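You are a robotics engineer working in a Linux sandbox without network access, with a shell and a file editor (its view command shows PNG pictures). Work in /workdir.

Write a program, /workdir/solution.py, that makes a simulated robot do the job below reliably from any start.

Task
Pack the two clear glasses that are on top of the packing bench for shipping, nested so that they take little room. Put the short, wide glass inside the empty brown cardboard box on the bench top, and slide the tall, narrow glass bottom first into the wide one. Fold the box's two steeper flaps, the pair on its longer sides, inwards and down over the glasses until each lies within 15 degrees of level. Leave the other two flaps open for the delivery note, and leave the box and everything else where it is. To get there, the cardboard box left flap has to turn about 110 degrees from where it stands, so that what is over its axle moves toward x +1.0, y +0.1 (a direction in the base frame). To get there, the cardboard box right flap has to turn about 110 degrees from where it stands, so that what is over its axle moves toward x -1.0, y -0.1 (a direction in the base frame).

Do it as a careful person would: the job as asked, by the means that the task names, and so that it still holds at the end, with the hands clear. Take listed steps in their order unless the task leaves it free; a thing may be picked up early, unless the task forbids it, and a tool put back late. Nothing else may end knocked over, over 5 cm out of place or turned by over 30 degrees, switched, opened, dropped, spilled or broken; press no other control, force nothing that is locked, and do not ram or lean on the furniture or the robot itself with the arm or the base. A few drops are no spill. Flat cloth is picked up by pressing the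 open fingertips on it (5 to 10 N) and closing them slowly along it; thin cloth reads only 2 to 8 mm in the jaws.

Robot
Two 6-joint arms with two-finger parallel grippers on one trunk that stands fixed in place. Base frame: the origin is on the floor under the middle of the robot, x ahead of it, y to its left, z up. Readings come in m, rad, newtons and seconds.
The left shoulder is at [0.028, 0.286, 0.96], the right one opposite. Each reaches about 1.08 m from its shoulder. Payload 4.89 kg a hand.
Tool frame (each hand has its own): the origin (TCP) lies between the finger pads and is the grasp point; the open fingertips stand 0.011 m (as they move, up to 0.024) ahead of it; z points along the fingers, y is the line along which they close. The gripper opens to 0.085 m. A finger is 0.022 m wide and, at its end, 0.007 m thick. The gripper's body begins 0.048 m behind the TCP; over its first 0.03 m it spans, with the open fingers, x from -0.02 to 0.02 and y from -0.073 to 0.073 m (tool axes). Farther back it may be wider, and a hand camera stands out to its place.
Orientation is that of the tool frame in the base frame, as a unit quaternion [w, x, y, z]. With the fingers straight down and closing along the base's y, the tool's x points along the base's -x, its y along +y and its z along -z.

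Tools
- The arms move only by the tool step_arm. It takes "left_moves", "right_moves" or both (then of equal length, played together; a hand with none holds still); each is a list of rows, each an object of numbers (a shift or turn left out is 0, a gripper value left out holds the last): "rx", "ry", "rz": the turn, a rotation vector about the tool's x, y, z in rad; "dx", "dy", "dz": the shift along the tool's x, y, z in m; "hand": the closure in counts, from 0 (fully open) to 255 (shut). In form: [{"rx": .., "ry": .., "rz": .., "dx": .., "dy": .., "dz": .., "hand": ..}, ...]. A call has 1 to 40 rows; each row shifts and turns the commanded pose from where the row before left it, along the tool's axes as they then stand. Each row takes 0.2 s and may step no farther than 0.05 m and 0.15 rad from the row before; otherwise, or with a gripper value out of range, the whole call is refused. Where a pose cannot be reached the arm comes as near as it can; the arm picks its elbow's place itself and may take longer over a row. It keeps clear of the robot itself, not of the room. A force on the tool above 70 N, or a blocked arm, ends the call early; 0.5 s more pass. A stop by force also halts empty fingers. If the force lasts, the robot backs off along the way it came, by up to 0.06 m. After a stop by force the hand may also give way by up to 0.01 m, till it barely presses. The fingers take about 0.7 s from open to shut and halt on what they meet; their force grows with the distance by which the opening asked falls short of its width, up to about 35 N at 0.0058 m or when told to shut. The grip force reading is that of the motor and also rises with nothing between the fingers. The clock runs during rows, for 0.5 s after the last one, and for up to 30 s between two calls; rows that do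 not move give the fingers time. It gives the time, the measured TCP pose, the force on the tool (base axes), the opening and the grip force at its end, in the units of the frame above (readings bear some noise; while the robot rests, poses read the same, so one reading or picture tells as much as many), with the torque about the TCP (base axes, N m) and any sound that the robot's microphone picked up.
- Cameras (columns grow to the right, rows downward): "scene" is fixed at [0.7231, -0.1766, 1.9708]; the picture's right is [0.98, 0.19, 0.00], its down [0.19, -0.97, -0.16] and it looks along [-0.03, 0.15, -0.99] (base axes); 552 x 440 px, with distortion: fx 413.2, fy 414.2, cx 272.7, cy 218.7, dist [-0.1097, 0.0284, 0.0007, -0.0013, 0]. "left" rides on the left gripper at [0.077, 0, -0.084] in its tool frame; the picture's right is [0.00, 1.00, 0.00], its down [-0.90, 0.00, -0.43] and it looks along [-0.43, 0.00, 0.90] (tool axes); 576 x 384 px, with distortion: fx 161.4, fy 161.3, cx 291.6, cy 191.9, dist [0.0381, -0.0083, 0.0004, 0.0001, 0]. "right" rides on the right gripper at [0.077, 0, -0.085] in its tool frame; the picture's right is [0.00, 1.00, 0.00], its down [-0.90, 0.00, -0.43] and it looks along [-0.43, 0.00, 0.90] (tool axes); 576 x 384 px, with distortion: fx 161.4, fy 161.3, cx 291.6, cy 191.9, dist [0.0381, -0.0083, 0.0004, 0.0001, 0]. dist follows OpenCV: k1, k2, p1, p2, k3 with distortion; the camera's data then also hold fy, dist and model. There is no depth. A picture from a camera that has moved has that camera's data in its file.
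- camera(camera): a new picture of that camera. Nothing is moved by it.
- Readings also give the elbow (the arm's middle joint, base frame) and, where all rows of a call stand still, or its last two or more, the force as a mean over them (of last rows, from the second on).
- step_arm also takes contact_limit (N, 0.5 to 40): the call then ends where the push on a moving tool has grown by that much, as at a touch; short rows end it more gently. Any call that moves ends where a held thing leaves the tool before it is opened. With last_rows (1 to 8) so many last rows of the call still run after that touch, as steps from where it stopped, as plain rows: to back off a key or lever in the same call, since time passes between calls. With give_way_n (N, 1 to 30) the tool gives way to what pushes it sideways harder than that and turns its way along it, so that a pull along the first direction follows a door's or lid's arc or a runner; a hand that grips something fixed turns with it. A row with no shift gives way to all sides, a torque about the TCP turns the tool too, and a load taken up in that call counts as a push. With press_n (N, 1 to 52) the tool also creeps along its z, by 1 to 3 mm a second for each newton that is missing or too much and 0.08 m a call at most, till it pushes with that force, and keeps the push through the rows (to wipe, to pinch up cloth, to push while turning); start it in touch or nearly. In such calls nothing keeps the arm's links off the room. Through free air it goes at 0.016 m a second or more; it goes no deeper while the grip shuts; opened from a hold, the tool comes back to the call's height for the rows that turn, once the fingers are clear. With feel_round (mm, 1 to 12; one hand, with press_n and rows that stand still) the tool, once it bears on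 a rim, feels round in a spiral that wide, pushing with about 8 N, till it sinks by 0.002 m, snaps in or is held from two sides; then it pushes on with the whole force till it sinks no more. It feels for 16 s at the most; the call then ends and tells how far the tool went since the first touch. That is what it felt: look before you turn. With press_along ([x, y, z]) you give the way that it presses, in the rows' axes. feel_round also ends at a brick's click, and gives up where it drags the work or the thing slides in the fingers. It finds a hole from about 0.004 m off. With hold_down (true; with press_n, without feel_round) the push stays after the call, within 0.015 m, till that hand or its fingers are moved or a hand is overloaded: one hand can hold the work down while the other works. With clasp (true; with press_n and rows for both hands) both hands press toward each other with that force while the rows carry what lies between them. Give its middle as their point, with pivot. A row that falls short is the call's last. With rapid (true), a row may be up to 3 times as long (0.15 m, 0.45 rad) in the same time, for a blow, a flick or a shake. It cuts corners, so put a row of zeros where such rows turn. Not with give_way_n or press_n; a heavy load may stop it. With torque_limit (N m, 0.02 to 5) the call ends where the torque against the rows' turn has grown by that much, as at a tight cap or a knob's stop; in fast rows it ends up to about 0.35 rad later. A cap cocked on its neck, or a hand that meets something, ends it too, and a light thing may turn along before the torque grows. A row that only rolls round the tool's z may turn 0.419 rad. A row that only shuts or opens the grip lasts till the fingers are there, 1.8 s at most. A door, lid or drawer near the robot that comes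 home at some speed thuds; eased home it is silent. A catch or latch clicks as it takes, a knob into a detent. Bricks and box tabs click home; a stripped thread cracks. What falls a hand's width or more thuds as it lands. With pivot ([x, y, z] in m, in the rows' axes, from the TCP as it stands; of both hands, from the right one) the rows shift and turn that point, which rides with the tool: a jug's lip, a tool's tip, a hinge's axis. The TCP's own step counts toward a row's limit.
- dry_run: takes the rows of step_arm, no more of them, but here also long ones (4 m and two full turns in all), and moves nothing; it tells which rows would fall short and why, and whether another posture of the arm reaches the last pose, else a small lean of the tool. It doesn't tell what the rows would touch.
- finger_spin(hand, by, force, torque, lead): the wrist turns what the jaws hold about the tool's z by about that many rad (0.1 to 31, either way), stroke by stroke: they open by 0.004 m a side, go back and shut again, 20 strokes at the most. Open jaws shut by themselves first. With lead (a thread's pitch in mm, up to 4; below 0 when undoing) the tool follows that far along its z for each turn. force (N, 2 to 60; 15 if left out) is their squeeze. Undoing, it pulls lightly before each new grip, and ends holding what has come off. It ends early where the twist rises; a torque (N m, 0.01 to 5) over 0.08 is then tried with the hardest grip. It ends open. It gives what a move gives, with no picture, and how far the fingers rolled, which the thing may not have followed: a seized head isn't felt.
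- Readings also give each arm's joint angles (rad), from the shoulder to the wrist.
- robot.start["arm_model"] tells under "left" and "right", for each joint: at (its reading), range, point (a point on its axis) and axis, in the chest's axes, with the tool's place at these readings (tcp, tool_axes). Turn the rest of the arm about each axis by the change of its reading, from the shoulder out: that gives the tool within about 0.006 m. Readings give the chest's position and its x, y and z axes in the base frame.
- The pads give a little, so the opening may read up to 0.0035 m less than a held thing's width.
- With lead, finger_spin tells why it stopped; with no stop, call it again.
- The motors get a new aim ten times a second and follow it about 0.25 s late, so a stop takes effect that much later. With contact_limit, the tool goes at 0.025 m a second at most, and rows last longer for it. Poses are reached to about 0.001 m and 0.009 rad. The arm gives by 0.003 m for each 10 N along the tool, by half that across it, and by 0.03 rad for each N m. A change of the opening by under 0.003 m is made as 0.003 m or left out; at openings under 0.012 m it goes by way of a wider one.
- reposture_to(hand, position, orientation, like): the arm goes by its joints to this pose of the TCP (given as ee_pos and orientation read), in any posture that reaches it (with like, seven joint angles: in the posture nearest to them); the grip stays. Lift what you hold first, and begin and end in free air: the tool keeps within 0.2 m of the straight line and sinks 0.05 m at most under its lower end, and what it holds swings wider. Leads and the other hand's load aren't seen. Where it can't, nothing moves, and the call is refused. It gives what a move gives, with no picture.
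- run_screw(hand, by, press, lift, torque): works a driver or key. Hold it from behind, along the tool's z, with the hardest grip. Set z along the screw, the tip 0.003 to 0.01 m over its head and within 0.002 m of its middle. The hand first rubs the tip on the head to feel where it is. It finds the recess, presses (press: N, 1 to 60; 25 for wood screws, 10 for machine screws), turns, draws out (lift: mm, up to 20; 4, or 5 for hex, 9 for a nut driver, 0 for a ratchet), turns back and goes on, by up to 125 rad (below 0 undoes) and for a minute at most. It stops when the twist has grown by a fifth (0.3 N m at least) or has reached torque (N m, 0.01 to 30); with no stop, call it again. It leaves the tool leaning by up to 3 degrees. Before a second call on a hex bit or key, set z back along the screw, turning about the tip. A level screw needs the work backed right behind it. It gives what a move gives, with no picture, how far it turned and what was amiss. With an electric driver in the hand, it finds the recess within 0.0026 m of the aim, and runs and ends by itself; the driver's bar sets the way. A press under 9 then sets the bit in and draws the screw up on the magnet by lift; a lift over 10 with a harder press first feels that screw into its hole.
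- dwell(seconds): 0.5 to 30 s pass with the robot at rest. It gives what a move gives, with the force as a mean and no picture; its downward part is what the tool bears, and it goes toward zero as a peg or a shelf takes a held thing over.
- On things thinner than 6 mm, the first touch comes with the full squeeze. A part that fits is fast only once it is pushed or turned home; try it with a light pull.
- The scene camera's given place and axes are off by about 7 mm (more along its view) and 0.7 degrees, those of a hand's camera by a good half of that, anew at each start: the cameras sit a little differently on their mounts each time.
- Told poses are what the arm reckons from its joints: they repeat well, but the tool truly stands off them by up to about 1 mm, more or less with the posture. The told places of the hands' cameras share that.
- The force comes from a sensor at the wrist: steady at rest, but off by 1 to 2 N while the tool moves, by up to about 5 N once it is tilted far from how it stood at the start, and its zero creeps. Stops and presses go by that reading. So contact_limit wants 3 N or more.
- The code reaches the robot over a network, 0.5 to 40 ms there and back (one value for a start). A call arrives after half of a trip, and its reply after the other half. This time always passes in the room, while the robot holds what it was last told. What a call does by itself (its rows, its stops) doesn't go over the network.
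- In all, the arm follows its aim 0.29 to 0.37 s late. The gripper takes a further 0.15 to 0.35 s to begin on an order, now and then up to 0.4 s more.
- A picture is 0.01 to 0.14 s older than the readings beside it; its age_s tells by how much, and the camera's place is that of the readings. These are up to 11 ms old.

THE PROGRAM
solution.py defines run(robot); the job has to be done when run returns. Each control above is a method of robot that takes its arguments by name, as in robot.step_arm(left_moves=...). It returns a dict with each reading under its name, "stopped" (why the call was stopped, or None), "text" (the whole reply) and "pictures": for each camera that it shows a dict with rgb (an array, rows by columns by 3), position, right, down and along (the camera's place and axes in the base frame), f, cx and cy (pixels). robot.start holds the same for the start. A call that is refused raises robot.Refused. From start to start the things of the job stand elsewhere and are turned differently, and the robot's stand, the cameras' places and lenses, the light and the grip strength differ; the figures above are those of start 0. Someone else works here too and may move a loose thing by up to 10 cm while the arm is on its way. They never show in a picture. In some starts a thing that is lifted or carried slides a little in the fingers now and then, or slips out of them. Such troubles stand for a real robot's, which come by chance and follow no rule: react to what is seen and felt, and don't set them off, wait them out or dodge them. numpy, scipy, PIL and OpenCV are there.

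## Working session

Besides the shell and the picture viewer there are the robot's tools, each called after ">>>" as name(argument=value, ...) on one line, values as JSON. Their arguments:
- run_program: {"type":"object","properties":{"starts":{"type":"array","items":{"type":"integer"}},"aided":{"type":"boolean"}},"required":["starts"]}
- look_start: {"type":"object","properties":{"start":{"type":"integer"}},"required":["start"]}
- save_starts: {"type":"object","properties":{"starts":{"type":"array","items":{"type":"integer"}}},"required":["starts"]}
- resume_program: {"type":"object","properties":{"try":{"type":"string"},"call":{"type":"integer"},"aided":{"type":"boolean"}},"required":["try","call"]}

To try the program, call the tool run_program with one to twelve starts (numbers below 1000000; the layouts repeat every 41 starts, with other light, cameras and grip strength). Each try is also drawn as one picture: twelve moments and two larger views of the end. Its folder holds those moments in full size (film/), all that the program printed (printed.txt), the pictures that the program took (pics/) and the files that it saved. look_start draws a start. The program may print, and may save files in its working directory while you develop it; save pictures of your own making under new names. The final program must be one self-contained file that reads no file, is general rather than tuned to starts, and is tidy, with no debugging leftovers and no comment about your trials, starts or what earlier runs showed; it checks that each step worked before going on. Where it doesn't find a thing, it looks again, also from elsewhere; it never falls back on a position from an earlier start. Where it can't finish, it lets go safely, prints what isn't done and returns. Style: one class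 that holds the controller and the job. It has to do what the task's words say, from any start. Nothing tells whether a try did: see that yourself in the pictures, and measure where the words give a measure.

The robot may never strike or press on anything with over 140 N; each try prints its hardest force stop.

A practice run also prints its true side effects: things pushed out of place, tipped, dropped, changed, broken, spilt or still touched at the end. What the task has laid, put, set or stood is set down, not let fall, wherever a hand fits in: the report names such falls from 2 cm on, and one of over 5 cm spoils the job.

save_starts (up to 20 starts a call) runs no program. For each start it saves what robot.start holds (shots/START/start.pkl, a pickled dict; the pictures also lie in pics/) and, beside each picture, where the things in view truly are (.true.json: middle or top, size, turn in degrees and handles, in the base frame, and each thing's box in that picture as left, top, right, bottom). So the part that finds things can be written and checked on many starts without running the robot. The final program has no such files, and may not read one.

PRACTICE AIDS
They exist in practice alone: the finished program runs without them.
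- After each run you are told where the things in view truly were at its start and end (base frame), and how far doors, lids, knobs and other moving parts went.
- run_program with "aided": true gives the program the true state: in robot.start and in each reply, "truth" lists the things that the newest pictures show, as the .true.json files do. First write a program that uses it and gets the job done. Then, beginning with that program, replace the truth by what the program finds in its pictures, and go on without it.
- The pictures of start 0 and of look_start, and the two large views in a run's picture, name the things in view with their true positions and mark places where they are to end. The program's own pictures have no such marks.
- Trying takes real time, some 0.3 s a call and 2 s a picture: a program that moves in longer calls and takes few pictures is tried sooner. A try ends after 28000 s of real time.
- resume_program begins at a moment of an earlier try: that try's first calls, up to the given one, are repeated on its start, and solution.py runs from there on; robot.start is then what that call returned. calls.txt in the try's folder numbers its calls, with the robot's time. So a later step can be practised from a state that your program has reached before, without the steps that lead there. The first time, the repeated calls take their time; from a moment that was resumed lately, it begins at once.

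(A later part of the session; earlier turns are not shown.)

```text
DBG   send left 17 t 114.0 [ 0.1  0.5 -0.7] [ 0.8 -0.  -0.6] [0.4, 0.0, -1.2] 0.0619  []
DBG   send left 14 t 116.5 [-0.1  0.5 12.5] [ 0.6 -0.  -0.5] [0.2, -0.6, -1.3] 0.0619 stopped in row 10 (left hand): the force on the tool changed by as much as was asked; the commanded pose now l []
DBG  touch at 0.0005342184332022271
DBG   send left 5 t 119.8 [-0.1 -0.1  0.2] [ 0.5 -0.  -0.4] [0.6, -0.7, 0.1] 0.0851  []
DBG fold 1 left {'right': np.float64(0.0346), 'left': np.float64(0.0346)}
DBG  route left clear [12.4 12.4 12.4]
DBG   send left 17 t 127.0 [0.1 0.  0.8] [ 0.2 -2.5 -0.2] [1.9, 1.3, 2.0] 0.0  []
DBG   send left 15 t 130.7 [0.1 0.1 0.1] [-1.1  0.1 -0.2] [3.2, 0.8, 3.5] 0.0  []
DBG   send left 23 t 135.9 [-0.6  0.5  0.4] [-1.1 -1.3 -1.5] [1.7, 0.3, 1.8] 0.0  []
DBG   send left 6 t 137.8 [-0.3  0.3  0.1] [-0.9 -2.9 -1.2] [1.7, 0.8, 1.2] 0.0  []
DBG flaps {-1: np.float64(25.1), 1: np.float64(-87.5)}
DBG fold -1 left {'right': np.float64(0.0053), 'left': np.float64(0.0099)}
DBG  route left clear [50.8  0.9  0.9]
DBG   send left 30 t 145.6 [ 0.2  0.5 -0.1] [-0.2 -3.3  6.3] [2.8, 2.3, 2.0] 0.0  []
DBG   send left 7 t 147.7 [-0.4 -0.2  0.2] [1.6 4.6 1.2] [2.9, 2.0, 1.2] 0.0  []
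DBG   send left 24 t 153.2 [-0.3  0.2  0.2] [-2.  -2.5 -1.7] [1.5, 1.5, 1.2] 0.0  []
DBG   send left 6 t 155.0 [0.6 0.  0. ] [-1.6 -2.  -1.3] [2.2, 1.2, 0.8] 0.0  []
DBG flaps {-1: np.float64(-87.7), 1: np.float64(-89.8)}
DBG  route left clear [ 51.1  51.1 115. ]
DBG   send left 18 t 159.7 [0.9 0.2 0.5] [-3.8  3.   4. ] [0.4, 0.0, 0.6] 0.0  []
DONE

start 6: the program ran to its end; ended at 126 s after 77 calls; force stops 0; side effects: none; picture: runs/005_start6/film.png
truly, at the start (base frame, m): tea glass middle [0.866, -0.389, 0.866], turned 161.0 degrees; cardboard box middle [0.782, 0.046, 0.906], turned -155.0 degrees; drinking glass middle [0.711, -0.233, 0.879], turned -108.0 degrees; cardboard box left flap middle [0.898, 0.099, 1.048], turned to 25.0 degrees (shut -90.0, open 60.0); cardboard box right flap middle [0.666, -0.007, 1.048], turned to 25.0 degrees (shut -90.0, open 60.0); cardboard box front flap middle [0.709, 0.205, 1.027], turned to 60.0 degrees (shut -90.0, open 60.0)
truly, at the end (base frame, m): cardboard box middle [0.782, 0.046, 0.906], turned -155.0 degrees; cardboard box left flap middle [0.819, 0.063, 0.996], turned to -86.9 degrees (shut -90.0, open 60.0); cardboard box right flap middle [0.745, 0.029, 0.993], turned to -89.3 degrees (shut -90.0, open 60.0)
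truly, parts that move: cardboard box left flap turns from -90 (shut) to 60 (open) degrees: 25 at the start, -86.9 to 25.1 on the way, -86.9 at the end; cardboard box right flap turns from -90 (shut) to 60 (open) degrees: 25 at the start, -89.3 to 25 on the way, -89.3 at the end; cardboard box front flap turns from -90 (shut) to 60 (open) degrees: 60 at the start, 60 to 60 on the way, 60 at the end; cardboard box back flap turns from -90 (shut) to 60 (open) degrees: 60 at the start, 60 to 60 on the way, 60 at the end; hire remotes drawer slides from 0 (shut) to 312 (open) mm: 0 at the start, 0 to 0 on the way, 0 at the end; brackets drawer slides from 0 (shut) to 312 (open) mm: 0 at the start, 0 to 0 on the way, 0 at the end; bag sealer arm turns from 36 (shut) to 0 (open) degrees: 36 at the start, 36 to 36 on the way, 36 at the end
 0.0] 0.0853  []
DBG   send right 5 t 58.1 [-0.5 -0.2 -0.9] [-0.1 -0.7  0.4] [-0.4, 0.4, -1.2] 0.0853  []
DBG   send right 1 t 59.0 [-0.4 -0.1 -0.6] [-0.1 -0.7  0.4] [-0.4, 0.3, -1.8] 0.0853  []
DBG   send right 9 t 61.5 [ 0.2  0.  -0.5] [-0.1 -0.6  0.3] [-0.3, -0.2, -0.7] 0.0853  []
DBG   held off [-0.1 -0.   0.1] tilt 0 0.0
DBG   send right 5 t 65.4 [-0.4 -0.4  0.5] [-0.1 -0.5  0.3] [0.0, 0.8, -3.0] 0.0623  []
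DBG  destination 0.0248 [ 0.01   0.009 -0.155]
DBG  route right clear [34. 17. 17.]
DBG   send right 19 t 70.2 [0.1 0.6 0.1] [-0.2 -2.8 -2.9] [-0.1, -0.1, -2.8] 0.0616  []
DBG   held off [-0.8 -0.3 -0.8] tilt 12 12.3
DBG   held off [-0.8 -0.3 -1.8] tilt 12 12.3
DBG   send right 8 t 72.6 [-0.1  0.5 -0.4] [-0.2  2.9  1.3] [0.4, 0.4, -3.1] 0.0616  []
DBG   held off [-1.  -0.1 -0.9] tilt 0 0.0
DBG   send right 17 t 76.7 [ 1.   0.4 -0.6] [-0.1  2.4  1. ] [0.4, 0.7, -3.4] 0.0616  []
DBG   send right 14 t 79.2 [ 0.4  0.1 13. ] [-2.1  2.   0.7] [-0.1, 0.2, -2.1] 0.0616 stopped in row 10 (right hand): the force on the tool changed by as much as was asked; the commanded pose now  []
DBG  touch at 0.001034218433202172
DBG   send right 5 t 82.4 [0.2 0.  0.1] [0.3 1.5 0.7] [0.1, 1.0, -0.7] 0.0853  []
DBG fold 1 right {'right': np.float64(0.034), 'left': np.float64(0.0342)}
DBG  route right clear [12.8 12.4 12.4]
DBG   send right 24 t 91.0 [-0.4 -0.4  0.4] [ 0.2 -0.5  2.5] [1.9, 0.9, -1.5] 0.0  []
DBG   send right 9 t 93.5 [-0.4 -0.  -0.2] [-4.2 -2.  -3.6] [0.6, 0.4, -1.8] 0.0  []
DBG   send right 21 t 98.4 [-0.1 -0.4 -0.4] [-3.3  2.3  6.2] [1.3, 0.5, -0.8] 0.0  []
DBG   send right 6 t 100.3 [ 0.2 -0.3 -0.7] [-2.7  1.8  4.9] [2.0, 0.7, -1.2] 0.0  []
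DBG flaps {-1: np.float64(25.1), 1: np.float64(-89.3)}
DBG fold -1 left {'right': np.float64(0.0039), 'left': np.float64(0.0157)}
DBG  route right clear [ 52.9  52.9 115. ]
DBG   send right 21 t 106.4 [ 0.4  0.2 -0.3] [-1.9 -1.   0.5] [0.8, 0.1, -1.1] 0.0  []
DBG  route left clear [114.7  15.5  15.5]
DBG   send left 17 t 112.5 [-0.4 -1.4 -1.4] [-3.4  4.1  0.4] [0.4, 2.1, 0.7] 0.0  []
DBG   send left 5 t 114.3 [-0.7 -0.2 -0.2] [-0.7  0.4  1.9] [-0.1, 2.9, 0.6] 0.0  []
DBG   send left 23 t 119.6 [-0.5 -0.4  0.3] [ 2.2 -4.6 -0.9] [-0.2, 1.6, 1.1] 0.0  []
DBG   send left 6 t 121.5 [-0.9 -0.3 -0.1] [-0.2 -5.6 -0.5] [-0.1, 1.6, 0.9] 0.0  []
DBG flaps {-1: np.float64(-86.9), 1: np.float64(-89.3)}
DBG  route left clear [ 49.8  49.8 115. ]
DBG   send left 18 t 126.2 [0.8 0.6 0.7] [2.8 1.7 2.8] [-0.3, -0.4, -0.2] 0.0  []
DONE

start 8: the program ran to its end; ended at 155 s after 85 calls; force stops 0; side effects: none; picture: runs/005_start8/film.png
truly, at the start (base frame, m): tea glass middle [0.944, -0.179, 0.866], turned -2.0 degrees; cardboard box middle [0.857, 0.098, 0.906], turned 43.0 degrees; drinking glass middle [0.716, -0.343, 0.879], turned 141.0 degrees; cardboard box left flap middle [0.764, 0.011, 1.048], turned to 25.0 degrees (shut -90.0, open 60.0); cardboard box right flap middle [0.95, 0.185, 1.048], turned to 25.0 degrees (shut -90.0, open 60.0)
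truly, at the end (base frame, m): cardboard box middle [0.857, 0.098, 0.906], turned 43.0 degrees; cardboard box left flap middle [0.827, 0.07, 0.993], turned to -89.1 degrees (shut -90.0, open 60.0); cardboard box right flap middle [0.887, 0.126, 0.996], turned to -86.6 degrees (shut -90.0, open 60.0)
truly, parts that move: cardboard box left flap turns from -90 (shut) to 60 (open) degrees: 25 at the start, -89.1 to 25 on the way, -89.1 at the end; cardboard box right flap turns from -90 (shut) to 60 (open) degrees: 25 at the start, -86.6 to 25.1 on the way, -86.6 at the end; cardboard box front flap turns from -90 (shut) to 60 (open) degrees: 60 at the start, 60 to 60 on the way, 60 at the end; cardboard box back flap turns from -90 (shut) to 60 (open) degrees: 60 at the start, 60 to 60 on the way, 60 at the end; brackets drawer slides from 0 (shut) to 312 (open) mm: 0 at the start, 0 to 0 on the way, 0 at the end; hire remotes drawer slides from 0 (shut) to 312 (open) mm: 0 at the start, 0 to 0 on the way, 0 at the end; bag sealer arm turns from 36 (shut) to 0 (open) degrees: 36 at the start, 36 to 36 on the way, 36 at the end; label printer start button slides from 0 (shut) to 3 (open) mm: -0 at the start, -0 to -0 on the way, -0 at the end
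k 0.0246 relay False
DBG  route left clear [18.  18.  26.2]
DBG   send left 19 t 92.4 [ 0.4 -0.2  0. ] [-0.2  1.  -5.8] [0.7, -0.6, -0.6] 0.0851  []
DBG   send left 5 t 94.1 [ 0.7 -0.1  0.3] [ 0.7 -5.6 -2.4] [0.2, -1.2, 0.1] 0.0851  []
DBG   send left 1 t 95.1 [ 0.7 -0.   0.3] [ 0.2 -5.9 -0.8] [0.1, -1.0, 0.2] 0.0851  []
DBG   send left 9 t 97.5 [ 0.2  0.1 -0.1] [ 0.1 -4.7 -0.6] [1.1, -1.9, 0.0] 0.0851  []
DBG   held off [ 0.  -0.1  0. ] tilt 0 0.1
DBG   send left 5 t 101.4 [ 0.3  0.7 -0.6] [-0.9 -0.6  0.2] [1.1, -0.8, -1.6] 0.0619  []
DBG  destination 0.0187 [ 0.     0.    -0.155]
DBG  route left clear [35. 17. 17.]
DBG   send left 22 t 106.8 [-0.9  0.4  0.3] [7.  2.6 3. ] [0.7, -0.9, -0.8] 0.0616  []
DBG   held off [-0.8  0.1 -1. ] tilt 11 11.0
DBG   held off [-0.8  0.1 -2. ] tilt 11 11.0
DBG   send left 7 t 109.0 [ 0.1  0.4 -0.7] [-0.6  1.  -3.5] [0.3, -1.1, -1.0] 0.0616  []
DBG   held off [-1.  -0.1 -1.8] tilt 1 0.0
DBG   send left 17 t 113.1 [ 0.1 -0.4 -0.4] [ 1.   2.  -2.3] [0.8, -0.7, -1.1] 0.0616  []
DBG   send left 14 t 115.6 [ 0.  -0.8 13.4] [ 0.8  1.6 -1.9] [0.5, -1.6, 1.4] 0.0616 stopped in row 10 (left hand): the force on the tool changed by as much as was asked; the commanded pose now l []
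DBG  touch at 0.001423627990712828
DBG   send left 5 t 118.5 [-0.1  0.2 -0.4] [ 1.9 -0.1 -1.1] [0.2, -1.3, 0.5] 0.0847  []
DBG fold -1 left {'right': np.float64(0.035), 'left': np.float64(0.0343)}
DBG  route left clear [14.  12.2 12.2]
DBG   send left 17 t 125.6 [-0.7  1.2  0.1] [ 2.4  2.2 -2.9] [1.5, -1.3, -1.4] 0.0  []
DBG   send left 10 t 128.3 [-0.7  0.8 -0. ] [-0.4  3.3 -1.7] [1.3, -0.8, -1.0] 0.0  []
DBG   send left 20 t 133.0 [-0.1  0.6  0.6] [-1.6 -1.9 -0.2] [0.0, 0.5, -0.8] 0.0  []
DBG   send left 6 t 134.9 [-0.3  0.3  0.1] [-3.7 -2.  -1.2] [-0.6, 0.7, -1.1] 0.0  []
DBG flaps {-1: np.float64(-86.9), 1: np.float64(25.1)}
DBG fold 1 left {'right': np.float64(-0.0069), 'left': np.float64(0.0218)}
DBG  route left clear [50.  13.9 13.9]
DBG   send left 20 t 140.8 [ 1.3 -0.2 -0.7] [-2.4  2.3  0.7] [1.1, -1.9, 0.4] 0.0  []
DBG   send left 6 t 142.8 [ 0.2 -0.7 -0.1] [ 0.5 -1.7  2.8] [1.4, -2.1, 1.5] 0.0  []
DBG   send left 22 t 147.8 [-0.8  0.1  0.2] [2.7 0.4 0.4] [-0.5, -0.6, 0.7] 0.0  []
DBG   send left 6 t 149.7 [-0.6  0.4 -0.2] [ 3.5 -1.7 -1.9] [0.6, 0.0, 0.4] 0.0  []
DBG flaps {-1: np.float64(-89.1), 1: np.float64(-86.6)}
DBG  route left clear [ 49.3  47.  115. ]
DBG   send left 18 t 154.6 [ 0.7  1.6 -0. ] [4.8 2.8 1.1] [-0.3, 0.2, -1.0] 0.0  []
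DONE

start 9: the program ran to its end; ended at 176 s after 91 calls; force stops 0; side effects: none; picture: runs/005_start9/film.png
truly, at the start (base frame, m): tea glass middle [0.833, -0.321, 0.866], turned -72.0 degrees; cardboard box middle [0.822, 0.092, 0.906], turned 13.0 degrees; drinking glass middle [0.709, -0.212, 0.879], turned 124.0 degrees; cardboard box left flap middle [0.697, 0.064, 1.048], turned to 25.0 degrees (shut -90.0, open 60.0); cardboard box right flap middle [0.947, 0.12, 1.048], turned to 25.0 degrees (shut -90.0, open 60.0)
truly, at the end (base frame, m): cardboard box middle [0.822, 0.092, 0.906], turned 12.0 degrees; cardboard box left flap middle [0.782, 0.083, 0.993], turned to -89.1 degrees (shut -90.0, open 60.0); cardboard box right flap middle [0.862, 0.101, 0.996], turned to -86.6 degrees (shut -90.0, open 60.0)
truly, parts that move: cardboard box left flap turns from -90 (shut) to 60 (open) degrees: 25 at the start, -89.1 to 25 on the way, -89.1 at the end; cardboard box right flap turns from -90 (shut) to 60 (open) degrees: 25 at the start, -86.6 to 25.1 on the way, -86.6 at the end; cardboard box front flap turns from -90 (shut) to 60 (open) degrees: 60 at the start, 60 to 60 on the way, 60 at the end; cardboard box back flap turns from -90 (shut) to 60 (open) degrees: 60 at the start, 60 to 60 on the way, 60 at the end; hire remotes drawer slides from 0 (shut) to 312 (open) mm: 0 at the start, 0 to 0 on the way, 0 at the end; brackets drawer slides from 0 (shut) to 312 (open) mm: 0 at the start, 0 to 0 on the way, 0 at the end; bag sealer arm turns from 36 (shut) to 0 (open) degrees: 36 at the start, 36 to 36 on the way, 36 at the end
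 0.6] [-0.1  2.1 -3.1] [-0.6, 1.2, -1.1] 0.0852  []
DBG   send left 6 t 106.8 [-0.3  0.2 -0.5] [-2.3 -0.4  1.4] [0.1, 0.7, -1.0] 0.0852  []
DBG   send left 1 t 107.8 [-0.1  0.2 -0.2] [-2.8  1.5  1.2] [0.4, 1.0, -0.8] 0.0852  []
DBG   send left 9 t 110.3 [-0.   0.6  0.9] [-2.3  1.2  1. ] [-0.4, 1.2, -1.0] 0.0852  []
DBG   held off [-0.  -0.2 -0.3] tilt 0 0.0
DBG   send left 5 t 114.2 [0.5 0.4 0.2] [-1.8  1.   0.8] [-0.3, 1.4, -3.4] 0.0628  []
DBG  destination 0.0242 [-0.016 -0.001 -0.155]
DBG  route left clear [35. 17. 17.]
DBG   send left 40 t 123.3 [-0.4 -0.2  0.7] [1.8 2.  0.8] [-0.4, -1.9, -1.3] 0.0628  []
DBG   send left 3 t 124.9 [-0.5  0.1 -0.1] [ 3.2  2.1 -0.6] [0.0, 0.3, -1.9] 0.0628  []
DBG   held off [ 0.3 -0.1 -0.9] tilt 13 12.6
DBG   held off [ 0.3 -0.1 -1.9] tilt 13 12.6
DBG   send left 7 t 127.1 [ 0.2 -0.1  0.2] [-0.2  1.2 -5.3] [0.6, -1.0, -0.2] 0.0628  []
DBG   held off [-0.   0.  -1.1] tilt 0 0.0
DBG   send left 17 t 131.2 [-0.3 -0.6  1.4] [ 1.5 -2.8 -2.7] [0.1, -0.7, -0.5] 0.0628  []
DBG   send left 14 t 133.9 [-0.1  0.  13.2] [-0.7  1.1 -2.7] [0.2, -1.1, 1.4] 0.0628 stopped in row 11 (left hand): the force on the tool changed by as much as was asked; the commanded pose now l []
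DBG  touch at 0.0011734804014715827
DBG   send left 5 t 136.9 [-0.3  0.   0. ] [-0.6  0.9 -2.2] [0.3, -0.2, 0.2] 0.0852  []
DBG fold -1 left {'right': np.float64(0.0351), 'left': np.float64(0.0344)}
DBG  route left clear [13.4 12.3 12.3]
DBG   send left 17 t 144.4 [-1.4  0.4 -0.2] [-2.4 -1.7  0.1] [0.1, 0.8, -1.0] 0.0  []
DBG   send left 11 t 147.3 [ 0.  -0.5 -0.1] [ 4.1  3.9 -0.9] [-0.3, 0.8, -2.4] 0.0  []
DBG   send left 20 t 152.1 [ 0.6 -0.5  0.1] [-2.1 -2.8 -1.4] [-0.9, 1.1, -1.6] 0.0  []
DBG   send left 6 t 154.0 [ 0.2 -0.1  0.1] [-1.7 -2.2 -1.1] [-0.6, 1.0, -1.8] 0.0  []
DBG flaps {-1: np.float64(-87.3), 1: np.float64(25.1)}
DBG fold 1 left {'right': np.float64(0.0045), 'left': np.float64(0.0155)}
DBG  route left clear [50.4 13.9 13.9]
DBG   send left 22 t 160.4 [ 0.2 -0.4  0.3] [-1.1 -2.9  1.2] [0.2, -0.2, -0.5] 0.0  []
DBG   send left 12 t 163.7 [ 0.7 -0.5  0.5] [-1.6 -0.9  1.7] [0.7, -0.7, 0.5] 0.0  []
DBG   send left 24 t 169.2 [0.1 0.4 0.6] [-1.8  2.6 -1.6] [0.1, -0.6, -0.4] 0.0  []
DBG   send left 6 t 171.1 [-0.1 -0.1 -0.3] [-1.4  2.1 -1.3] [-0.1, 0.2, -1.3] 0.0  []
DBG flaps {-1: np.float64(-89.1), 1: np.float64(-86.6)}
DBG  route left clear [ 49.3  49.3 115. ]
DBG   send left 18 t 175.8 [ 0.2 -0.6  0.8] [-3.4  2.2  4.9] [0.4, 0.1, -0.1] 0.0  []
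DONE

start 10: the program ran to its end; ended at 114 s after 63 calls; force stops 0; side effects: none; picture: runs/005_start10/film.png
truly, at the start (base frame, m): tea glass middle [0.721, -0.391, 0.866], turned -75.0 degrees; cardboard box middle [0.775, 0.163, 0.906], turned 116.0 degrees; drinking glass middle [0.9, -0.201, 0.879], turned 24.0 degrees; cardboard box left flap middle [0.831, 0.048, 1.048], turned to 25.0 degrees (shut -90.0, open 60.0); cardboard box right flap middle [0.719, 0.278, 1.048], turned to 25.0 degrees (shut -90.0, open 60.0); cardboard box back flap middle [0.619, 0.086, 1.027], turned to 60.0 degrees (shut -90.0, open 60.0)
truly, at the end (base frame, m): tea glass middle [0.76, 0.156, 0.872], turned 158.0 degrees; cardboard box middle [0.775, 0.163, 0.906], turned 116.0 degrees; cardboard box left flap middle [0.793, 0.126, 0.995], turned to -87.7 degrees (shut -90.0, open 60.0); cardboard box right flap middle [0.757, 0.2, 0.993], turned to -89.8 degrees (shut -90.0, open 60.0)
truly, parts that move: cardboard box left flap turns from -90 (shut) to 60 (open) degrees: 25 at the start, -87.7 to 25.1 on the way, -87.7 at the end; cardboard box right flap turns from -90 (shut) to 60 (open) degrees: 25 at the start, -89.8 to 25 on the way, -89.8 at the end; cardboard box back flap turns from -90 (shut) to 60 (open) degrees: 60 at the start, 60 to 60 on the way, 60 at the end; cardboard box front flap turns from -90 (shut) to 60 (open) degrees: 60 at the start, 60 to 60 on the way, 60 at the end; hire remotes drawer slides from 0 (shut) to 312 (open) mm: 0 at the start, 0 to 0 on the way, 0 at the end; brackets drawer slides from 0 (shut) to 312 (open) mm: 0 at the start, 0 to 0 on the way, 0 at the end; bag sealer arm turns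 from 36 (shut) to 0 (open) degrees: 36 at the start, 36 to 36 on the way, 36 at the end
.038 relay False
DBG  route right clear [16.6 16.6 27.2]
DBG   send right 39 t 50.5 [-0.5  0.   0.5] [-2.2 -0.1  1.9] [-0.4, -1.0, -0.3] 0.0853  []
DBG   send right 9 t 53.0 [0.1 0.  0.2] [-3.5  0.  -3.3] [0.5, -0.1, 0.2] 0.0853  []
DBG   send right 1 t 53.9 [-0.   0.   0.3] [-4.4 -2.6 -3.5] [0.6, 0.2, 0.2] 0.0853  []
DBG   send right 9 t 56.4 [-0.   0.   0.5] [-3.5 -2.1 -2.8] [0.4, -0.2, 0.4] 0.0853  []
DBG   held off [-0.   0.1 -0.1] tilt 0 0.1
DBG   send right 5 t 60.3 [0.3 0.  0. ] [-2.8 -1.7 -2.2] [0.4, 0.0, -2.7] 0.0619  []
DBG  destination 0.0244 [ 0.     0.017 -0.155]
DBG  route right clear [35. 17. 17.]
DBG   send right 20 t 65.4 [ 0.4 -0.5  1.1] [ 4.   3.4 -0.8] [0.1, -1.3, -1.7] 0.0619  []
DBG   held off [ 0.4 -0.1  0.1] tilt 8 7.8
DBG   held off [ 0.4 -0.1  0.1] tilt 8 7.8
DBG   send right 7 t 67.6 [0.9 0.2 0.4] [-3.   4.8 -3.2] [-0.1, -0.4, -2.1] 0.0619  []
DBG   held off [ 0.7  0.9 -0.1] tilt 0 0.1
DBG   send right 17 t 71.7 [ 0.3 -0.5  0.1] [-2.4  3.8 -2.6] [0.5, -0.3, -1.1] 0.0619  []
DBG   send right 14 t 74.4 [ 0.4 -0.2 12.6] [-0.9  1.4 -1.9] [0.0, -0.5, -1.8] 0.0619 stopped in row 11 (right hand): the force on the tool changed by as much as was asked; the commanded pose now  []
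DBG  touch at 0.0005666016667978946
DBG   send right 5 t 77.4 [-0.1  0.1  0.2] [-0.8  1.1 -1.6] [0.3, -0.2, -0.3] 0.0853  []
DBG fold 1 right {'right': np.float64(0.0248), 'left': np.float64(0.0318)}
DBG  route right clear [12.2 10.5 10.5]
DBG   send right 18 t 84.9 [-0.2  0.5  0.8] [8.  2.1 2.2] [-0.9, -4.3, -1.8] 0.0  []
DBG   send right 6 t 86.9 [ 0.8 -0.6  0.3] [ 1.6  4.8 -0.2] [-1.5, -5.5, -2.1] 0.0  []
DBG   send right 20 t 91.5 [ 0.9 -0.4  0.2] [-1.7 -1.4 -0.7] [-0.8, -3.9, -1.2] 0.0  []
DBG   send right 5 t 93.2 [0.3 0.3 0.1] [-1.4 -1.1 -0.6] [-0.8, -3.7, -1.5] 0.0  []
DBG flaps {-1: np.float64(25.1), 1: np.float64(-88.6)}
DBG fold -1 right {'right': np.float64(0.0283), 'left': np.float64(0.0214)}
DBG  route right clear [38.4 11.9 11.9]
DBG   send right 27 t 100.6 [ 0.  -0.4  0.4] [ 0.3 -2.7 -0.2] [3.0, 0.8, 1.5] 0.0  []
DBG   send right 5 t 102.3 [-0.2  0.1  0.2] [-4.5  2.   4.3] [2.4, 0.0, 1.8] 0.0  []
DBG   send right 20 t 107.0 [-0.1 -0.   0.2] [-2.1  4.  -2. ] [1.4, 0.3, 1.9] 0.0  []
DBG   send right 6 t 108.9 [ 0.1 -0.   0.1] [-2.7  1.6 -2. ] [1.5, 1.0, 1.0] 0.0  []
DBG flaps {-1: np.float64(-87.7), 1: np.float64(-89.8)}
DBG  route right clear [ 51.1  51.1 115. ]
DBG   send right 22 t 114.4 [-1.4  1.8  0.6] [0.3 3.7 1.8] [0.3, 0.3, 0.1] 0.0  []
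DONE

start 11: the program ran to its end; ended at 114 s after 64 calls; force stops 0; side effects: none; picture: runs/005_start11/film.png
truly, at the start (base frame, m): tea glass middle [0.937, -0.337, 0.866], turned 127.0 degrees; cardboard box middle [0.855, 0.065, 0.906], turned -74.0 degrees; drinking glass middle [0.714, -0.347, 0.879], turned -103.0 degrees; cardboard box left flap middle [0.82, 0.188, 1.048], turned to 25.0 degrees (shut -90.0, open 60.0); cardboard box right flap middle [0.89, -0.058, 1.048], turned to 25.0 degrees (shut -90.0, open 60.0); cardboard box front flap middle [0.687, 0.017, 1.027], turned to 60.0 degrees (shut -90.0, open 60.0)
truly, at the end (base frame, m): tea glass middle [0.838, 0.068, 0.872], turned 45.0 degrees; cardboard box middle [0.855, 0.065, 0.906], turned -74.0 degrees; drinking glass middle [0.837, 0.068, 0.897], turned 147.0 degrees; cardboard box left flap middle [0.844, 0.104, 0.993], turned to -89.3 degrees (shut -90.0, open 60.0); cardboard box right flap middle [0.866, 0.026, 0.996], turned to -86.9 degrees (shut -90.0, open 60.0)
truly, parts that move: cardboard box left flap turns from -90 (shut) to 60 (open) degrees: 25 at the start, -89.3 to 25 on the way, -89.3 at the end; cardboard box right flap turns from -90 (shut) to 60 (open) degrees: 25 at the start, -86.9 to 25.1 on the way, -86.9 at the end; cardboard box front flap turns from -90 (shut) to 60 (open) degrees: 60 at the start, 60 to 60 on the way, 60 at the end; hire remotes drawer slides from 0 (shut) to 312 (open) mm: 0 at the start, 0 to 0 on the way, 0 at the end; cardboard box back flap turns from -90 (shut) to 60 (open) degrees: 60 at the start, 60 to 60 on the way, 60 at the end; brackets drawer slides from 0 (shut) to 312 (open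) mm: 0 at the start, 0 to 0 on the way, 0 at the end
se
DBG  route right clear [16.4 16.4 27.2]
DBG   send right 26 t 49.3 [-0.3 -0.   0.5] [-0.2  0.2 -0.8] [-0.5, 0.0, -0.1] 0.0852  []
DBG   send right 8 t 51.6 [-0.  -0.2  0.5] [-0.9 -1.   2.9] [-0.2, 0.0, -0.4] 0.0852  []
DBG   send right 1 t 52.4 [ 0.5 -0.   0.6] [-0.5 -1.2  0.4] [-0.2, 0.2, -0.4] 0.0852  []
DBG   send right 9 t 54.9 [0.1 0.1 0.8] [-0.4 -0.9  0.3] [-0.1, 0.1, -0.4] 0.0852  []
DBG   held off [-0.  -0.  -0.2] tilt 0 0.0
DBG   send right 5 t 58.6 [-0.4 -0.1  0.7] [-0.3 -0.7  0.3] [-0.3, -0.2, -3.1] 0.0628  []
DBG  destination 0.0241 [-0.008 -0.016 -0.155]
DBG  route right clear [35. 17. 17.]
DBG   send right 20 t 63.6 [-0.2  0.6 -0.1] [-2.   2.5 -0.6] [0.5, -0.3, -2.0] 0.0628  []
DBG   held off [ 0.9  0.7 -0.6] tilt 6 5.4
DBG   held off [ 0.9  0.7 -0.6] tilt 6 5.4
DBG   send right 7 t 65.7 [-0.2  0.3 -0.4] [-2.   0.1 -0.7] [0.3, -0.6, -2.0] 0.0624  []
DBG   held off [ 1.   0.9 -4.9] tilt 1 0.0
DBG   send right 17 t 69.7 [-0.3 -0.7  0.1] [-1.8  0.1  1.3] [0.5, -0.2, -1.5] 0.0624  []
DBG   send right 14 t 71.8 [-1.1 -0.2 16.7] [-3.3 -0.5  0.8] [-0.1, -0.5, 0.6] 0.0624 stopped in row 8 (right hand): the force on the tool changed by as much as was asked; the commanded pose now l []
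DBG  touch at 0.004666601666797887
DBG   send right 5 t 74.9 [ 0.2 -0.2  0.1] [-2.7 -0.4  0.6] [0.5, -0.4, -0.6] 0.0848  []
DBG fold -1 right {'right': np.float64(0.0247), 'left': np.float64(0.0321)}
DBG  route right clear [16.3 10.6 10.6]
DBG   send right 16 t 81.8 [ 0.  -0.1  0.8] [-0.4  0.4 -2.1] [0.5, -0.4, 3.1] 0.0  []
DBG   send right 10 t 84.5 [0.6 0.1 0.1] [-0.7  3.9  0.2] [-0.3, -0.2, 4.0] 0.0  []
DBG   send right 21 t 89.3 [ 0.5  0.3 -0.6] [ 1.6 -3.5  0.9] [0.2, -0.3, 3.1] 0.0  []
DBG   send right 6 t 91.2 [ 0.3  0.2 -0.4] [ 1.3 -2.8  0.7] [0.3, -0.4, 2.7] 0.0  []
DBG flaps {-1: np.float64(-88.1), 1: np.float64(25.1)}
DBG fold 1 right {'right': np.float64(0.032), 'left': np.float64(0.0185)}
DBG  route right clear [51.1 12.5 12.5]
DBG   send right 36 t 100.3 [1.2 0.1 0.9] [-1.   3.5 -0.6] [0.2, -0.4, -0.5] 0.0  []
DBG   send right 5 t 102.1 [ 0.2 -0.   0.8] [-1.9 -4.3 -1.4] [0.5, -0.4, -0.7] 0.0  []
DBG   send right 20 t 106.8 [ 0.  -0.2  0.1] [-8.6  0.3 -2. ] [0.4, -0.4, -0.8] 0.0  []
DBG   send right 6 t 108.6 [-0.1 -0.   0.2] [-6.4  0.6 -0. ] [0.6, -0.5, -1.6] 0.0  []
DBG flaps {-1: np.float64(-89.3), 1: np.float64(-86.9)}
DBG  route right clear [ 49.9  49.9 115. ]
DBG   send right 20 t 113.7 [-0.   0.3 -0.7] [ 2.3 -4.7  0.9] [0.1, 0.1, -0.4] 0.0  []
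DONE

start 12: the program ran to its end; ended at 132 s after 68 calls; force stops 0; side effects: none; picture: runs/005_start12/film.png
truly, at the start (base frame, m): tea glass middle [0.951, -0.29, 0.866], turned 85.0 degrees; cardboard box middle [0.775, 0.139, 0.906], turned 136.0 degrees; drinking glass middle [0.667, -0.303, 0.879], turned -69.0 degrees; cardboard box left flap middle [0.867, 0.051, 1.048], turned to 25.0 degrees (shut -90.0, open 60.0); cardboard box right flap middle [0.683, 0.227, 1.048], turned to 25.0 degrees (shut -90.0, open 60.0); cardboard box back flap middle [0.655, 0.013, 1.027], turned to 60.0 degrees (shut -90.0, open 60.0)
truly, at the end (base frame, m): cardboard box middle [0.775, 0.139, 0.906], turned 136.0 degrees; cardboard box left flap middle [0.805, 0.111, 0.995], turned to -87.6 degrees (shut -90.0, open 60.0); cardboard box right flap middle [0.745, 0.167, 0.993], turned to -89.8 degrees (shut -90.0, open 60.0)
truly, parts that move: cardboard box left flap turns from -90 (shut) to 60 (open) degrees: 25 at the start, -87.6 to 25.1 on the way, -87.6 at the end; cardboard box right flap turns from -90 (shut) to 60 (open) degrees: 25 at the start, -89.8 to 25 on the way, -89.8 at the end; cardboard box back flap turns from -90 (shut) to 60 (open) degrees: 60 at the start, 60 to 60 on the way, 60 at the end; cardboard box front flap turns from -90 (shut) to 60 (open) degrees: 60 at the start, 60 to 60 on the way, 60 at the end; hire remotes drawer slides from 0 (shut) to 312 (open) mm: 0 at the start, 0 to 0 on the way, 0 at the end; brackets drawer slides from 0 (shut) to 312 (open) mm: 0 at the start, 0 to 0 on the way, 0 at the end
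 0.0851  []
DBG   send left 4 t 64.4 [-0.3 -0.1  1. ] [-3.4  4.  -0.9] [-0.2, 0.9, 0.5] 0.0851  []
DBG   send left 1 t 65.4 [-0.3 -0.3  0.1] [-3.1  4.1 -2.8] [0.1, 0.8, 0.5] 0.0851  []
DBG   send left 9 t 67.8 [-0.5 -0.1  0.6] [-2.4  3.3 -2.3] [-0.3, 0.4, -0.1] 0.0851  []
DBG   held off [ 1.1 -0.9 -0.2] tilt 0 0.1
DBG   send left 5 t 71.8 [ 0.1 -0.2  0.4] [-2.3  2.6  0.1] [-0.4, 0.5, -2.5] 0.0621  []
DBG  destination 0.0257 [-0.    -0.003 -0.155]
DBG  route left clear [35. 17. 17.]
DBG   send left 20 t 76.9 [ 0.  -0.3  1. ] [ 2.2 -0.5 -0.6] [-0.3, -0.3, -2.1] 0.0612  []
DBG   held off [-0.5 -1.  -1.2] tilt 10 10.0
DBG   held off [-0.5 -1.  -1.2] tilt 10 10.0
DBG   send left 8 t 79.2 [ 0.8 -0.3  0.6] [ 1.3  3.4 -1.9] [-0.3, -0.1, -2.0] 0.0612  []
DBG   held off [-0.2 -1.  -1.2] tilt 1 0.0
DBG   send left 17 t 83.4 [ 0.8 -0.1  0.3] [0.7 2.5 0.1] [0.2, 0.0, -1.5] 0.0612  []
DBG   send left 14 t 85.8 [ 0.7 -0.9 14.2] [0.6 2.  0.1] [-0.3, 0.1, -1.9] 0.0612 stopped in row 10 (left hand): the force on the tool changed by as much as was asked; the commanded pose now l []
DBG  touch at 0.002194667331990585
DBG   send left 5 t 88.8 [-0.1  0.  -0.1] [0.5 1.6 0.1] [0.3, -0.2, -1.0] 0.0851  []
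DBG fold 1 left {'right': np.float64(0.0291), 'left': np.float64(0.0337)}
DBG  route left clear [13.8 12.4 12.4]
DBG   send left 24 t 97.2 [-0.2 -0.1 -0.1] [-1.9 -1.3  2.7] [-1.2, 1.6, 0.0] 0.0  []
DBG   send left 7 t 99.4 [0.1 0.2 0. ] [ 0.2  1.2 -0.6] [-1.3, 1.8, -1.1] 0.0  []
DBG   send left 20 t 104.1 [-0.8  0.  -0.4] [ 0.1 -3.3  3.7] [-0.8, 0.7, 0.1] 0.0  []
DBG   send left 6 t 106.0 [-0.4  0.  -0.3] [ 0.1 -2.6  3. ] [-1.0, 0.5, -1.0] 0.0  []
DBG flaps {-1: np.float64(25.1), 1: np.float64(-87.5)}
DBG fold -1 right {'right': np.float64(0.0278), 'left': np.float64(0.015)}
DBG  route left clear [ 50.5  50.5 115. ]
DBG   send left 16 t 111.1 [ 0.6  0.1 -0.6] [ 5.9 -2.5  4.4] [0.6, 0.3, -0.3] 0.0  []
DBG  route right clear [115.   11.5  11.5]
DBG   send right 18 t 117.9 [0.2 1.1 0.5] [ 1.5  2.1 -0.7] [0.5, -1.1, 0.3] 0.0  []
DBG   send right 5 t 119.7 [-0.4 -0.1  0.4] [-4.2  0.7 -1.9] [0.8, -1.4, 0.6] 0.0  []
DBG   send right 21 t 124.6 [-0.4 -0.6  0.1] [-1.  -1.5  5.4] [0.4, -0.5, 0.5] 0.0  ['heard: thud']
DBG   send right 6 t 126.5 [-0.5  0.4  0.3] [-1.8  1.3  4.3] [-0.2, -0.5, 0.4] 0.0  []
DBG flaps {-1: np.float64(-87.6), 1: np.float64(-89.8)}
DBG  route right clear [ 50.9  41.6 115. ]
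DBG   send right 22 t 132.2 [ 0.5 -0.2 -1.2] [ 1.4 -5.4 -1. ] [0.7, 0.6, 0.3] 0.0  []
DONE

start 13: the program ran to its end; ended at 214 s after 112 calls; force stops 0; side effects: none; picture: runs/005_start13/film.png
truly, at the start (base frame, m): tea glass middle [0.915, -0.114, 0.866], turned 138.0 degrees; cardboard box middle [0.82, 0.189, 0.906], turned -139.0 degrees; drinking glass middle [0.95, -0.381, 0.879], turned 151.0 degrees; cardboard box left flap middle [0.916, 0.273, 1.048], turned to 25.0 degrees (shut -90.0, open 60.0); cardboard box right flap middle [0.724, 0.105, 1.048], turned to 25.0 degrees (shut -90.0, open 60.0); cardboard box front flap middle [0.706, 0.321, 1.027], turned to 60.0 degrees (shut -90.0, open 60.0)
truly, at the end (base frame, m): cardboard box middle [0.82, 0.189, 0.906], turned -139.0 degrees; cardboard box left flap middle [0.851, 0.216, 0.997], turned to -85.7 degrees (shut -90.0, open 60.0); cardboard box right flap middle [0.789, 0.162, 0.994], turned to -88.5 degrees (shut -90.0, open 60.0)
truly, parts that move: cardboard box left flap turns from -90 (shut) to 60 (open) degrees: 25 at the start, -85.7 to 25.1 on the way, -85.7 at the end; cardboard box right flap turns from -90 (shut) to 60 (open) degrees: 25 at the start, -88.5 to 25 on the way, -88.5 at the end; cardboard box front flap turns from -90 (shut) to 60 (open) degrees: 60 at the start, 60 to 60 on the way, 60 at the end; cardboard box back flap turns from -90 (shut) to 60 (open) degrees: 60 at the start, 60 to 60 on the way, 60 at the end; brackets drawer slides from 0 (shut) to 312 (open) mm: 0 at the start, 0 to 0 on the way, 0 at the end; hire remotes drawer slides from 0 (shut) to 312 (open) mm: 0 at the start, 0 to 0 on the way,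 0 at the end; bag sealer arm turns from 36 (shut) to 0 (open) degrees: 36 at the start, 36 to 36 on the way, 36 at the end; packing tape drawer slides from 0 (shut) to 312 (open) mm: 0 at the start, 0 to 0 on the way, 0 at the end
G   send left 36 t 145.0 [0.1 0.8 0.3] [-1.6 -3.9 -1.6] [-0.2, 0.7, -0.6] 0.085  []
DBG   send left 5 t 146.8 [0.6 0.8 0.9] [-2.3 -2.4 -6.1] [-0.2, 0.8, -1.3] 0.085  []
DBG   send left 1 t 147.8 [0.7 0.7 0.7] [-2.3 -2.4 -6.1] [-0.2, 1.1, -0.7] 0.085  []
DBG   send left 9 t 150.4 [1.  0.5 1. ] [-1.8 -1.9 -4.9] [0.1, 0.8, -0.6] 0.085  []
DBG   held off [-1.2 -1.1 -0.3] tilt 0 0.1
DBG   send left 5 t 154.2 [0.8 0.  0.8] [-2.  -1.3  0.2] [-0.3, 0.9, -3.0] 0.0616  []
DBG  destination 0.0263 [ 0.001  0.001 -0.155]
DBG  route left clear [35. 17. 17.]
DBG   send left 40 t 163.4 [0.1 0.3 0.1] [ 1.7 -1.7 10. ] [0.1, 0.7, -2.4] 0.0616  []
DBG   send left 6 t 165.3 [-0.3 -0.4  0.6] [0.5 1.1 2.7] [0.2, 0.4, -1.7] 0.0616  []
DBG   held off [ 0.6 -1.7 -0.7] tilt 13 12.5
DBG   held off [ 0.6 -1.7 -1.7] tilt 13 12.5
DBG   send left 7 t 167.9 [ 0.5 -0.6  0.1] [-0.9 -1.5  4.8] [0.8, 1.1, -1.9] 0.0616  []
DBG   held off [ 0.8 -0.8 -2. ] tilt 0 0.0
DBG   send left 17 t 172.1 [1.3 0.5 0.4] [-0.7 -1.2  3.8] [-0.2, 0.2, -1.8] 0.0616  []
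DBG   send left 14 t 174.7 [ 1.2  0.4 13.5] [-2.2 -2.1  2.8] [0.3, 0.8, -2.2] 0.0616 stopped in row 10 (left hand): the force on the tool changed by as much as was asked; the commanded pose now l []
DBG  touch at 0.0014666016667979065
DBG   send left 5 t 177.7 [-0.2  0.2  0. ] [-1.8 -1.7  2.3] [0.3, 0.3, -0.3] 0.085  []
DBG fold 1 left {'right': np.float64(0.0345), 'left': np.float64(0.0337)}
DBG  route left clear [13. 12. 12.]
DBG   send left 22 t 185.9 [-0.8 -0.7 -0.5] [-1.4  0.8  1.3] [-1.4, 2.8, -1.4] 0.0  []
DBG   send left 5 t 187.7 [-0.6  0.   0.1] [ 2.7  1.6 -5.2] [-2.6, 2.0, -1.2] 0.0  []
DBG   send left 21 t 192.6 [-0.3  0.1  0.1] [ 1.1 -1.9  0.3] [-1.1, 0.3, -1.1] 0.0  []
DBG   send left 6 t 194.6 [-0.6 -0.5 -0. ] [-2.3 -0.4 -0.7] [-1.0, 0.2, -2.1] 0.0  []
DBG flaps {-1: np.float64(25.1), 1: np.float64(-87.2)}
DBG fold -1 left {'right': np.float64(-0.0396), 'left': np.float64(0.024)}
DBG  route left clear [50.3 12.8 12.8]
DBG   send left 21 t 200.8 [-0.7 -0.6 -0.2] [-4.2  1.7  5.2] [-0.8, 4.7, 1.5] 0.0  []
DBG   send left 6 t 202.8 [0.3 0.1 0.4] [ 1.4 -0.7  1.4] [-0.4, 4.3, 1.6] 0.0  []
DBG   send left 21 t 207.7 [-0.2 -0.   0.3] [ 6.3  1.6 -0.7] [0.3, 1.4, 0.3] 0.0  []
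DBG   send left 6 t 209.7 [ 0.2 -0.1  0.1] [ 5.1  1.3 -0.6] [0.2, 1.3, -1.0] 0.0  []
DBG flaps {-1: np.float64(-85.7), 1: np.float64(-88.5)}
DBG  route left clear [ 48.1  48.1 115. ]
DBG   send left 16 t 214.1 [-0.  -0.6  0.6] [5.1 2.1 1.6] [0.5, 0.3, -0.6] 0.0  []
DONE

start 14: the program ran to its end; ended at 118 s after 64 calls; force stops 0; side effects: none; picture: runs/005_start14/film.png
truly, at the start (base frame, m): tea glass middle [0.936, -0.234, 0.866], turned 22.0 degrees; cardboard box middle [0.818, 0.105, 0.906], turned -50.0 degrees; drinking glass middle [0.785, -0.16, 0.879], turned 151.0 degrees; cardboard box left flap middle [0.737, 0.203, 1.048], turned to 25.0 degrees (shut -90.0, open 60.0); cardboard box right flap middle [0.899, 0.007, 1.048], turned to 25.0 degrees (shut -90.0, open 60.0); cardboard box front flap middle [0.684, -0.006, 1.027], turned to 60.0 degrees (shut -90.0, open 60.0)
truly, at the end (base frame, m): cardboard box middle [0.818, 0.105, 0.906], turned -50.0 degrees; drinking glass middle [0.81, 0.101, 0.897], turned 143.0 degrees; cardboard box left flap middle [0.792, 0.137, 0.993], turned to -90.0 degrees (shut -90.0, open 60.0); cardboard box right flap middle [0.844, 0.073, 0.995], turned to -87.9 degrees (shut -90.0, open 60.0)
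truly, parts that move: cardboard box left flap turns from -90 (shut) to 60 (open) degrees: 25 at the start, -90 to 25 on the way, -90 at the end; cardboard box right flap turns from -90 (shut) to 60 (open) degrees: 25 at the start, -87.9 to 25.1 on the way, -87.9 at the end; cardboard box front flap turns from -90 (shut) to 60 (open) degrees: 60 at the start, 60 to 60 on the way, 60 at the end; cardboard box back flap turns from -90 (shut) to 60 (open) degrees: 60 at the start, 60 to 60 on the way, 60 at the end; hire remotes drawer slides from 0 (shut) to 312 (open) mm: 0 at the start, 0 to 0 on the way, 0 at the end; brackets drawer slides from 0 (shut) to 312 (open) mm: 0 at the start, 0 to 0 on the way, 0 at the end
 relay False
DBG  route right clear [16.2 16.2 25.4]
DBG   send right 16 t 55.1 [ 0.4 -0.3 -1.3] [ 0.5 -2.1 -0.3] [0.5, 0.4, 0.0] 0.0852  []
DBG   send right 6 t 57.0 [-0.7  0.8 -0.5] [ 4.4 -0.1 -0.1] [0.7, 0.5, 1.0] 0.0852  []
DBG   send right 1 t 57.9 [ 0.1  0.1 -0.3] [ 4.4 -0.1 -0.1] [0.1, 0.7, 1.0] 0.0852  []
DBG   send right 9 t 60.4 [ 0.1 -0.5  0. ] [ 3.5 -0.1 -0.1] [-0.1, 1.0, 0.5] 0.0852  []
DBG   held off [-1.   0.1 -0. ] tilt 0 0.1
DBG   send right 5 t 64.1 [-0.4 -0.  -0.6] [ 2.8 -0.1 -0.1] [0.1, 0.3, -1.9] 0.0616  []
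DBG  destination 0.0239 [-0.002 -0.009 -0.155]
DBG  route right clear [25.4 17.  17. ]
DBG   send right 17 t 68.5 [ 0.4 -1.1  0.7] [-7.4  3.5  6.4] [0.3, -0.4, -1.1] 0.0616  []
DBG   held off [ 0.5 -0.4  0.4] tilt 5 4.8
DBG   held off [ 0.5 -0.4  0.4] tilt 5 4.8
DBG   send right 7 t 70.7 [ 0.4 -0.2 -0.3] [-0.6  5.6  2.8] [-0.1, 0.1, -1.5] 0.0616  []
DBG   held off [-0.1  0.   0.1] tilt 0 0.1
DBG   send right 17 t 74.8 [ 0.9 -0.7 -0.5] [-0.5  4.5  2.2] [0.2, 0.3, -1.6] 0.0616  []
DBG   send right 14 t 77.5 [ 0.5 -0.2 12.1] [-0.4  3.6  1.8] [0.4, 0.2, 1.3] 0.0616 stopped in row 11 (right hand): the force on the tool changed by as much as was asked; the commanded pose now  []
DBG  touch at 0.00013038418582311806
DBG   send right 5 t 80.4 [-0.2 -0.4  0.2] [-0.3  2.9  1.4] [0.2, 0.0, 0.8] 0.0852  []
DBG fold -1 right {'right': np.float64(0.0311), 'left': np.float64(0.0335)}
DBG  route right clear [12.1 12.1 12.5]
DBG   send right 18 t 87.7 [ 0.1 -0.5  0.1] [ 1.7 -3.5 -0.5] [2.4, 0.2, -0.6] 0.0  []
DBG   send right 10 t 90.4 [ 0.2 -1.  -0.5] [-1.5 -1.7  0.1] [2.6, 0.0, -1.0] 0.0  []
DBG   send right 21 t 95.3 [ 0.1  0.1 -0.9] [ 0.3 -2.7  3. ] [1.7, 0.2, -1.0] 0.0  []
DBG   send right 6 t 97.1 [0.2 0.3 0.6] [ 0.2 -2.1  2.4] [1.3, -0.4, -1.1] 0.0  []
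DBG flaps {-1: np.float64(-89.4), 1: np.float64(25.1)}
DBG fold 1 right {'right': np.float64(0.0276), 'left': np.float64(0.0145)}
DBG  route right clear [53.3 12.2 12.2]
DBG   send right 22 t 103.6 [1.  0.8 0.3] [ 2.  -2.9 -2.1] [-0.4, 0.3, 1.5] 0.0  []
DBG   send right 5 t 105.3 [ 0.5  1.  -0. ] [ 1.9 -2.9  1. ] [-0.3, 0.1, 1.5] 0.0  []
DBG   send right 22 t 110.4 [-0.8  0.7  0.9] [ 1.7 -1.1  0.7] [0.6, 1.1, 3.1] 0.0  []
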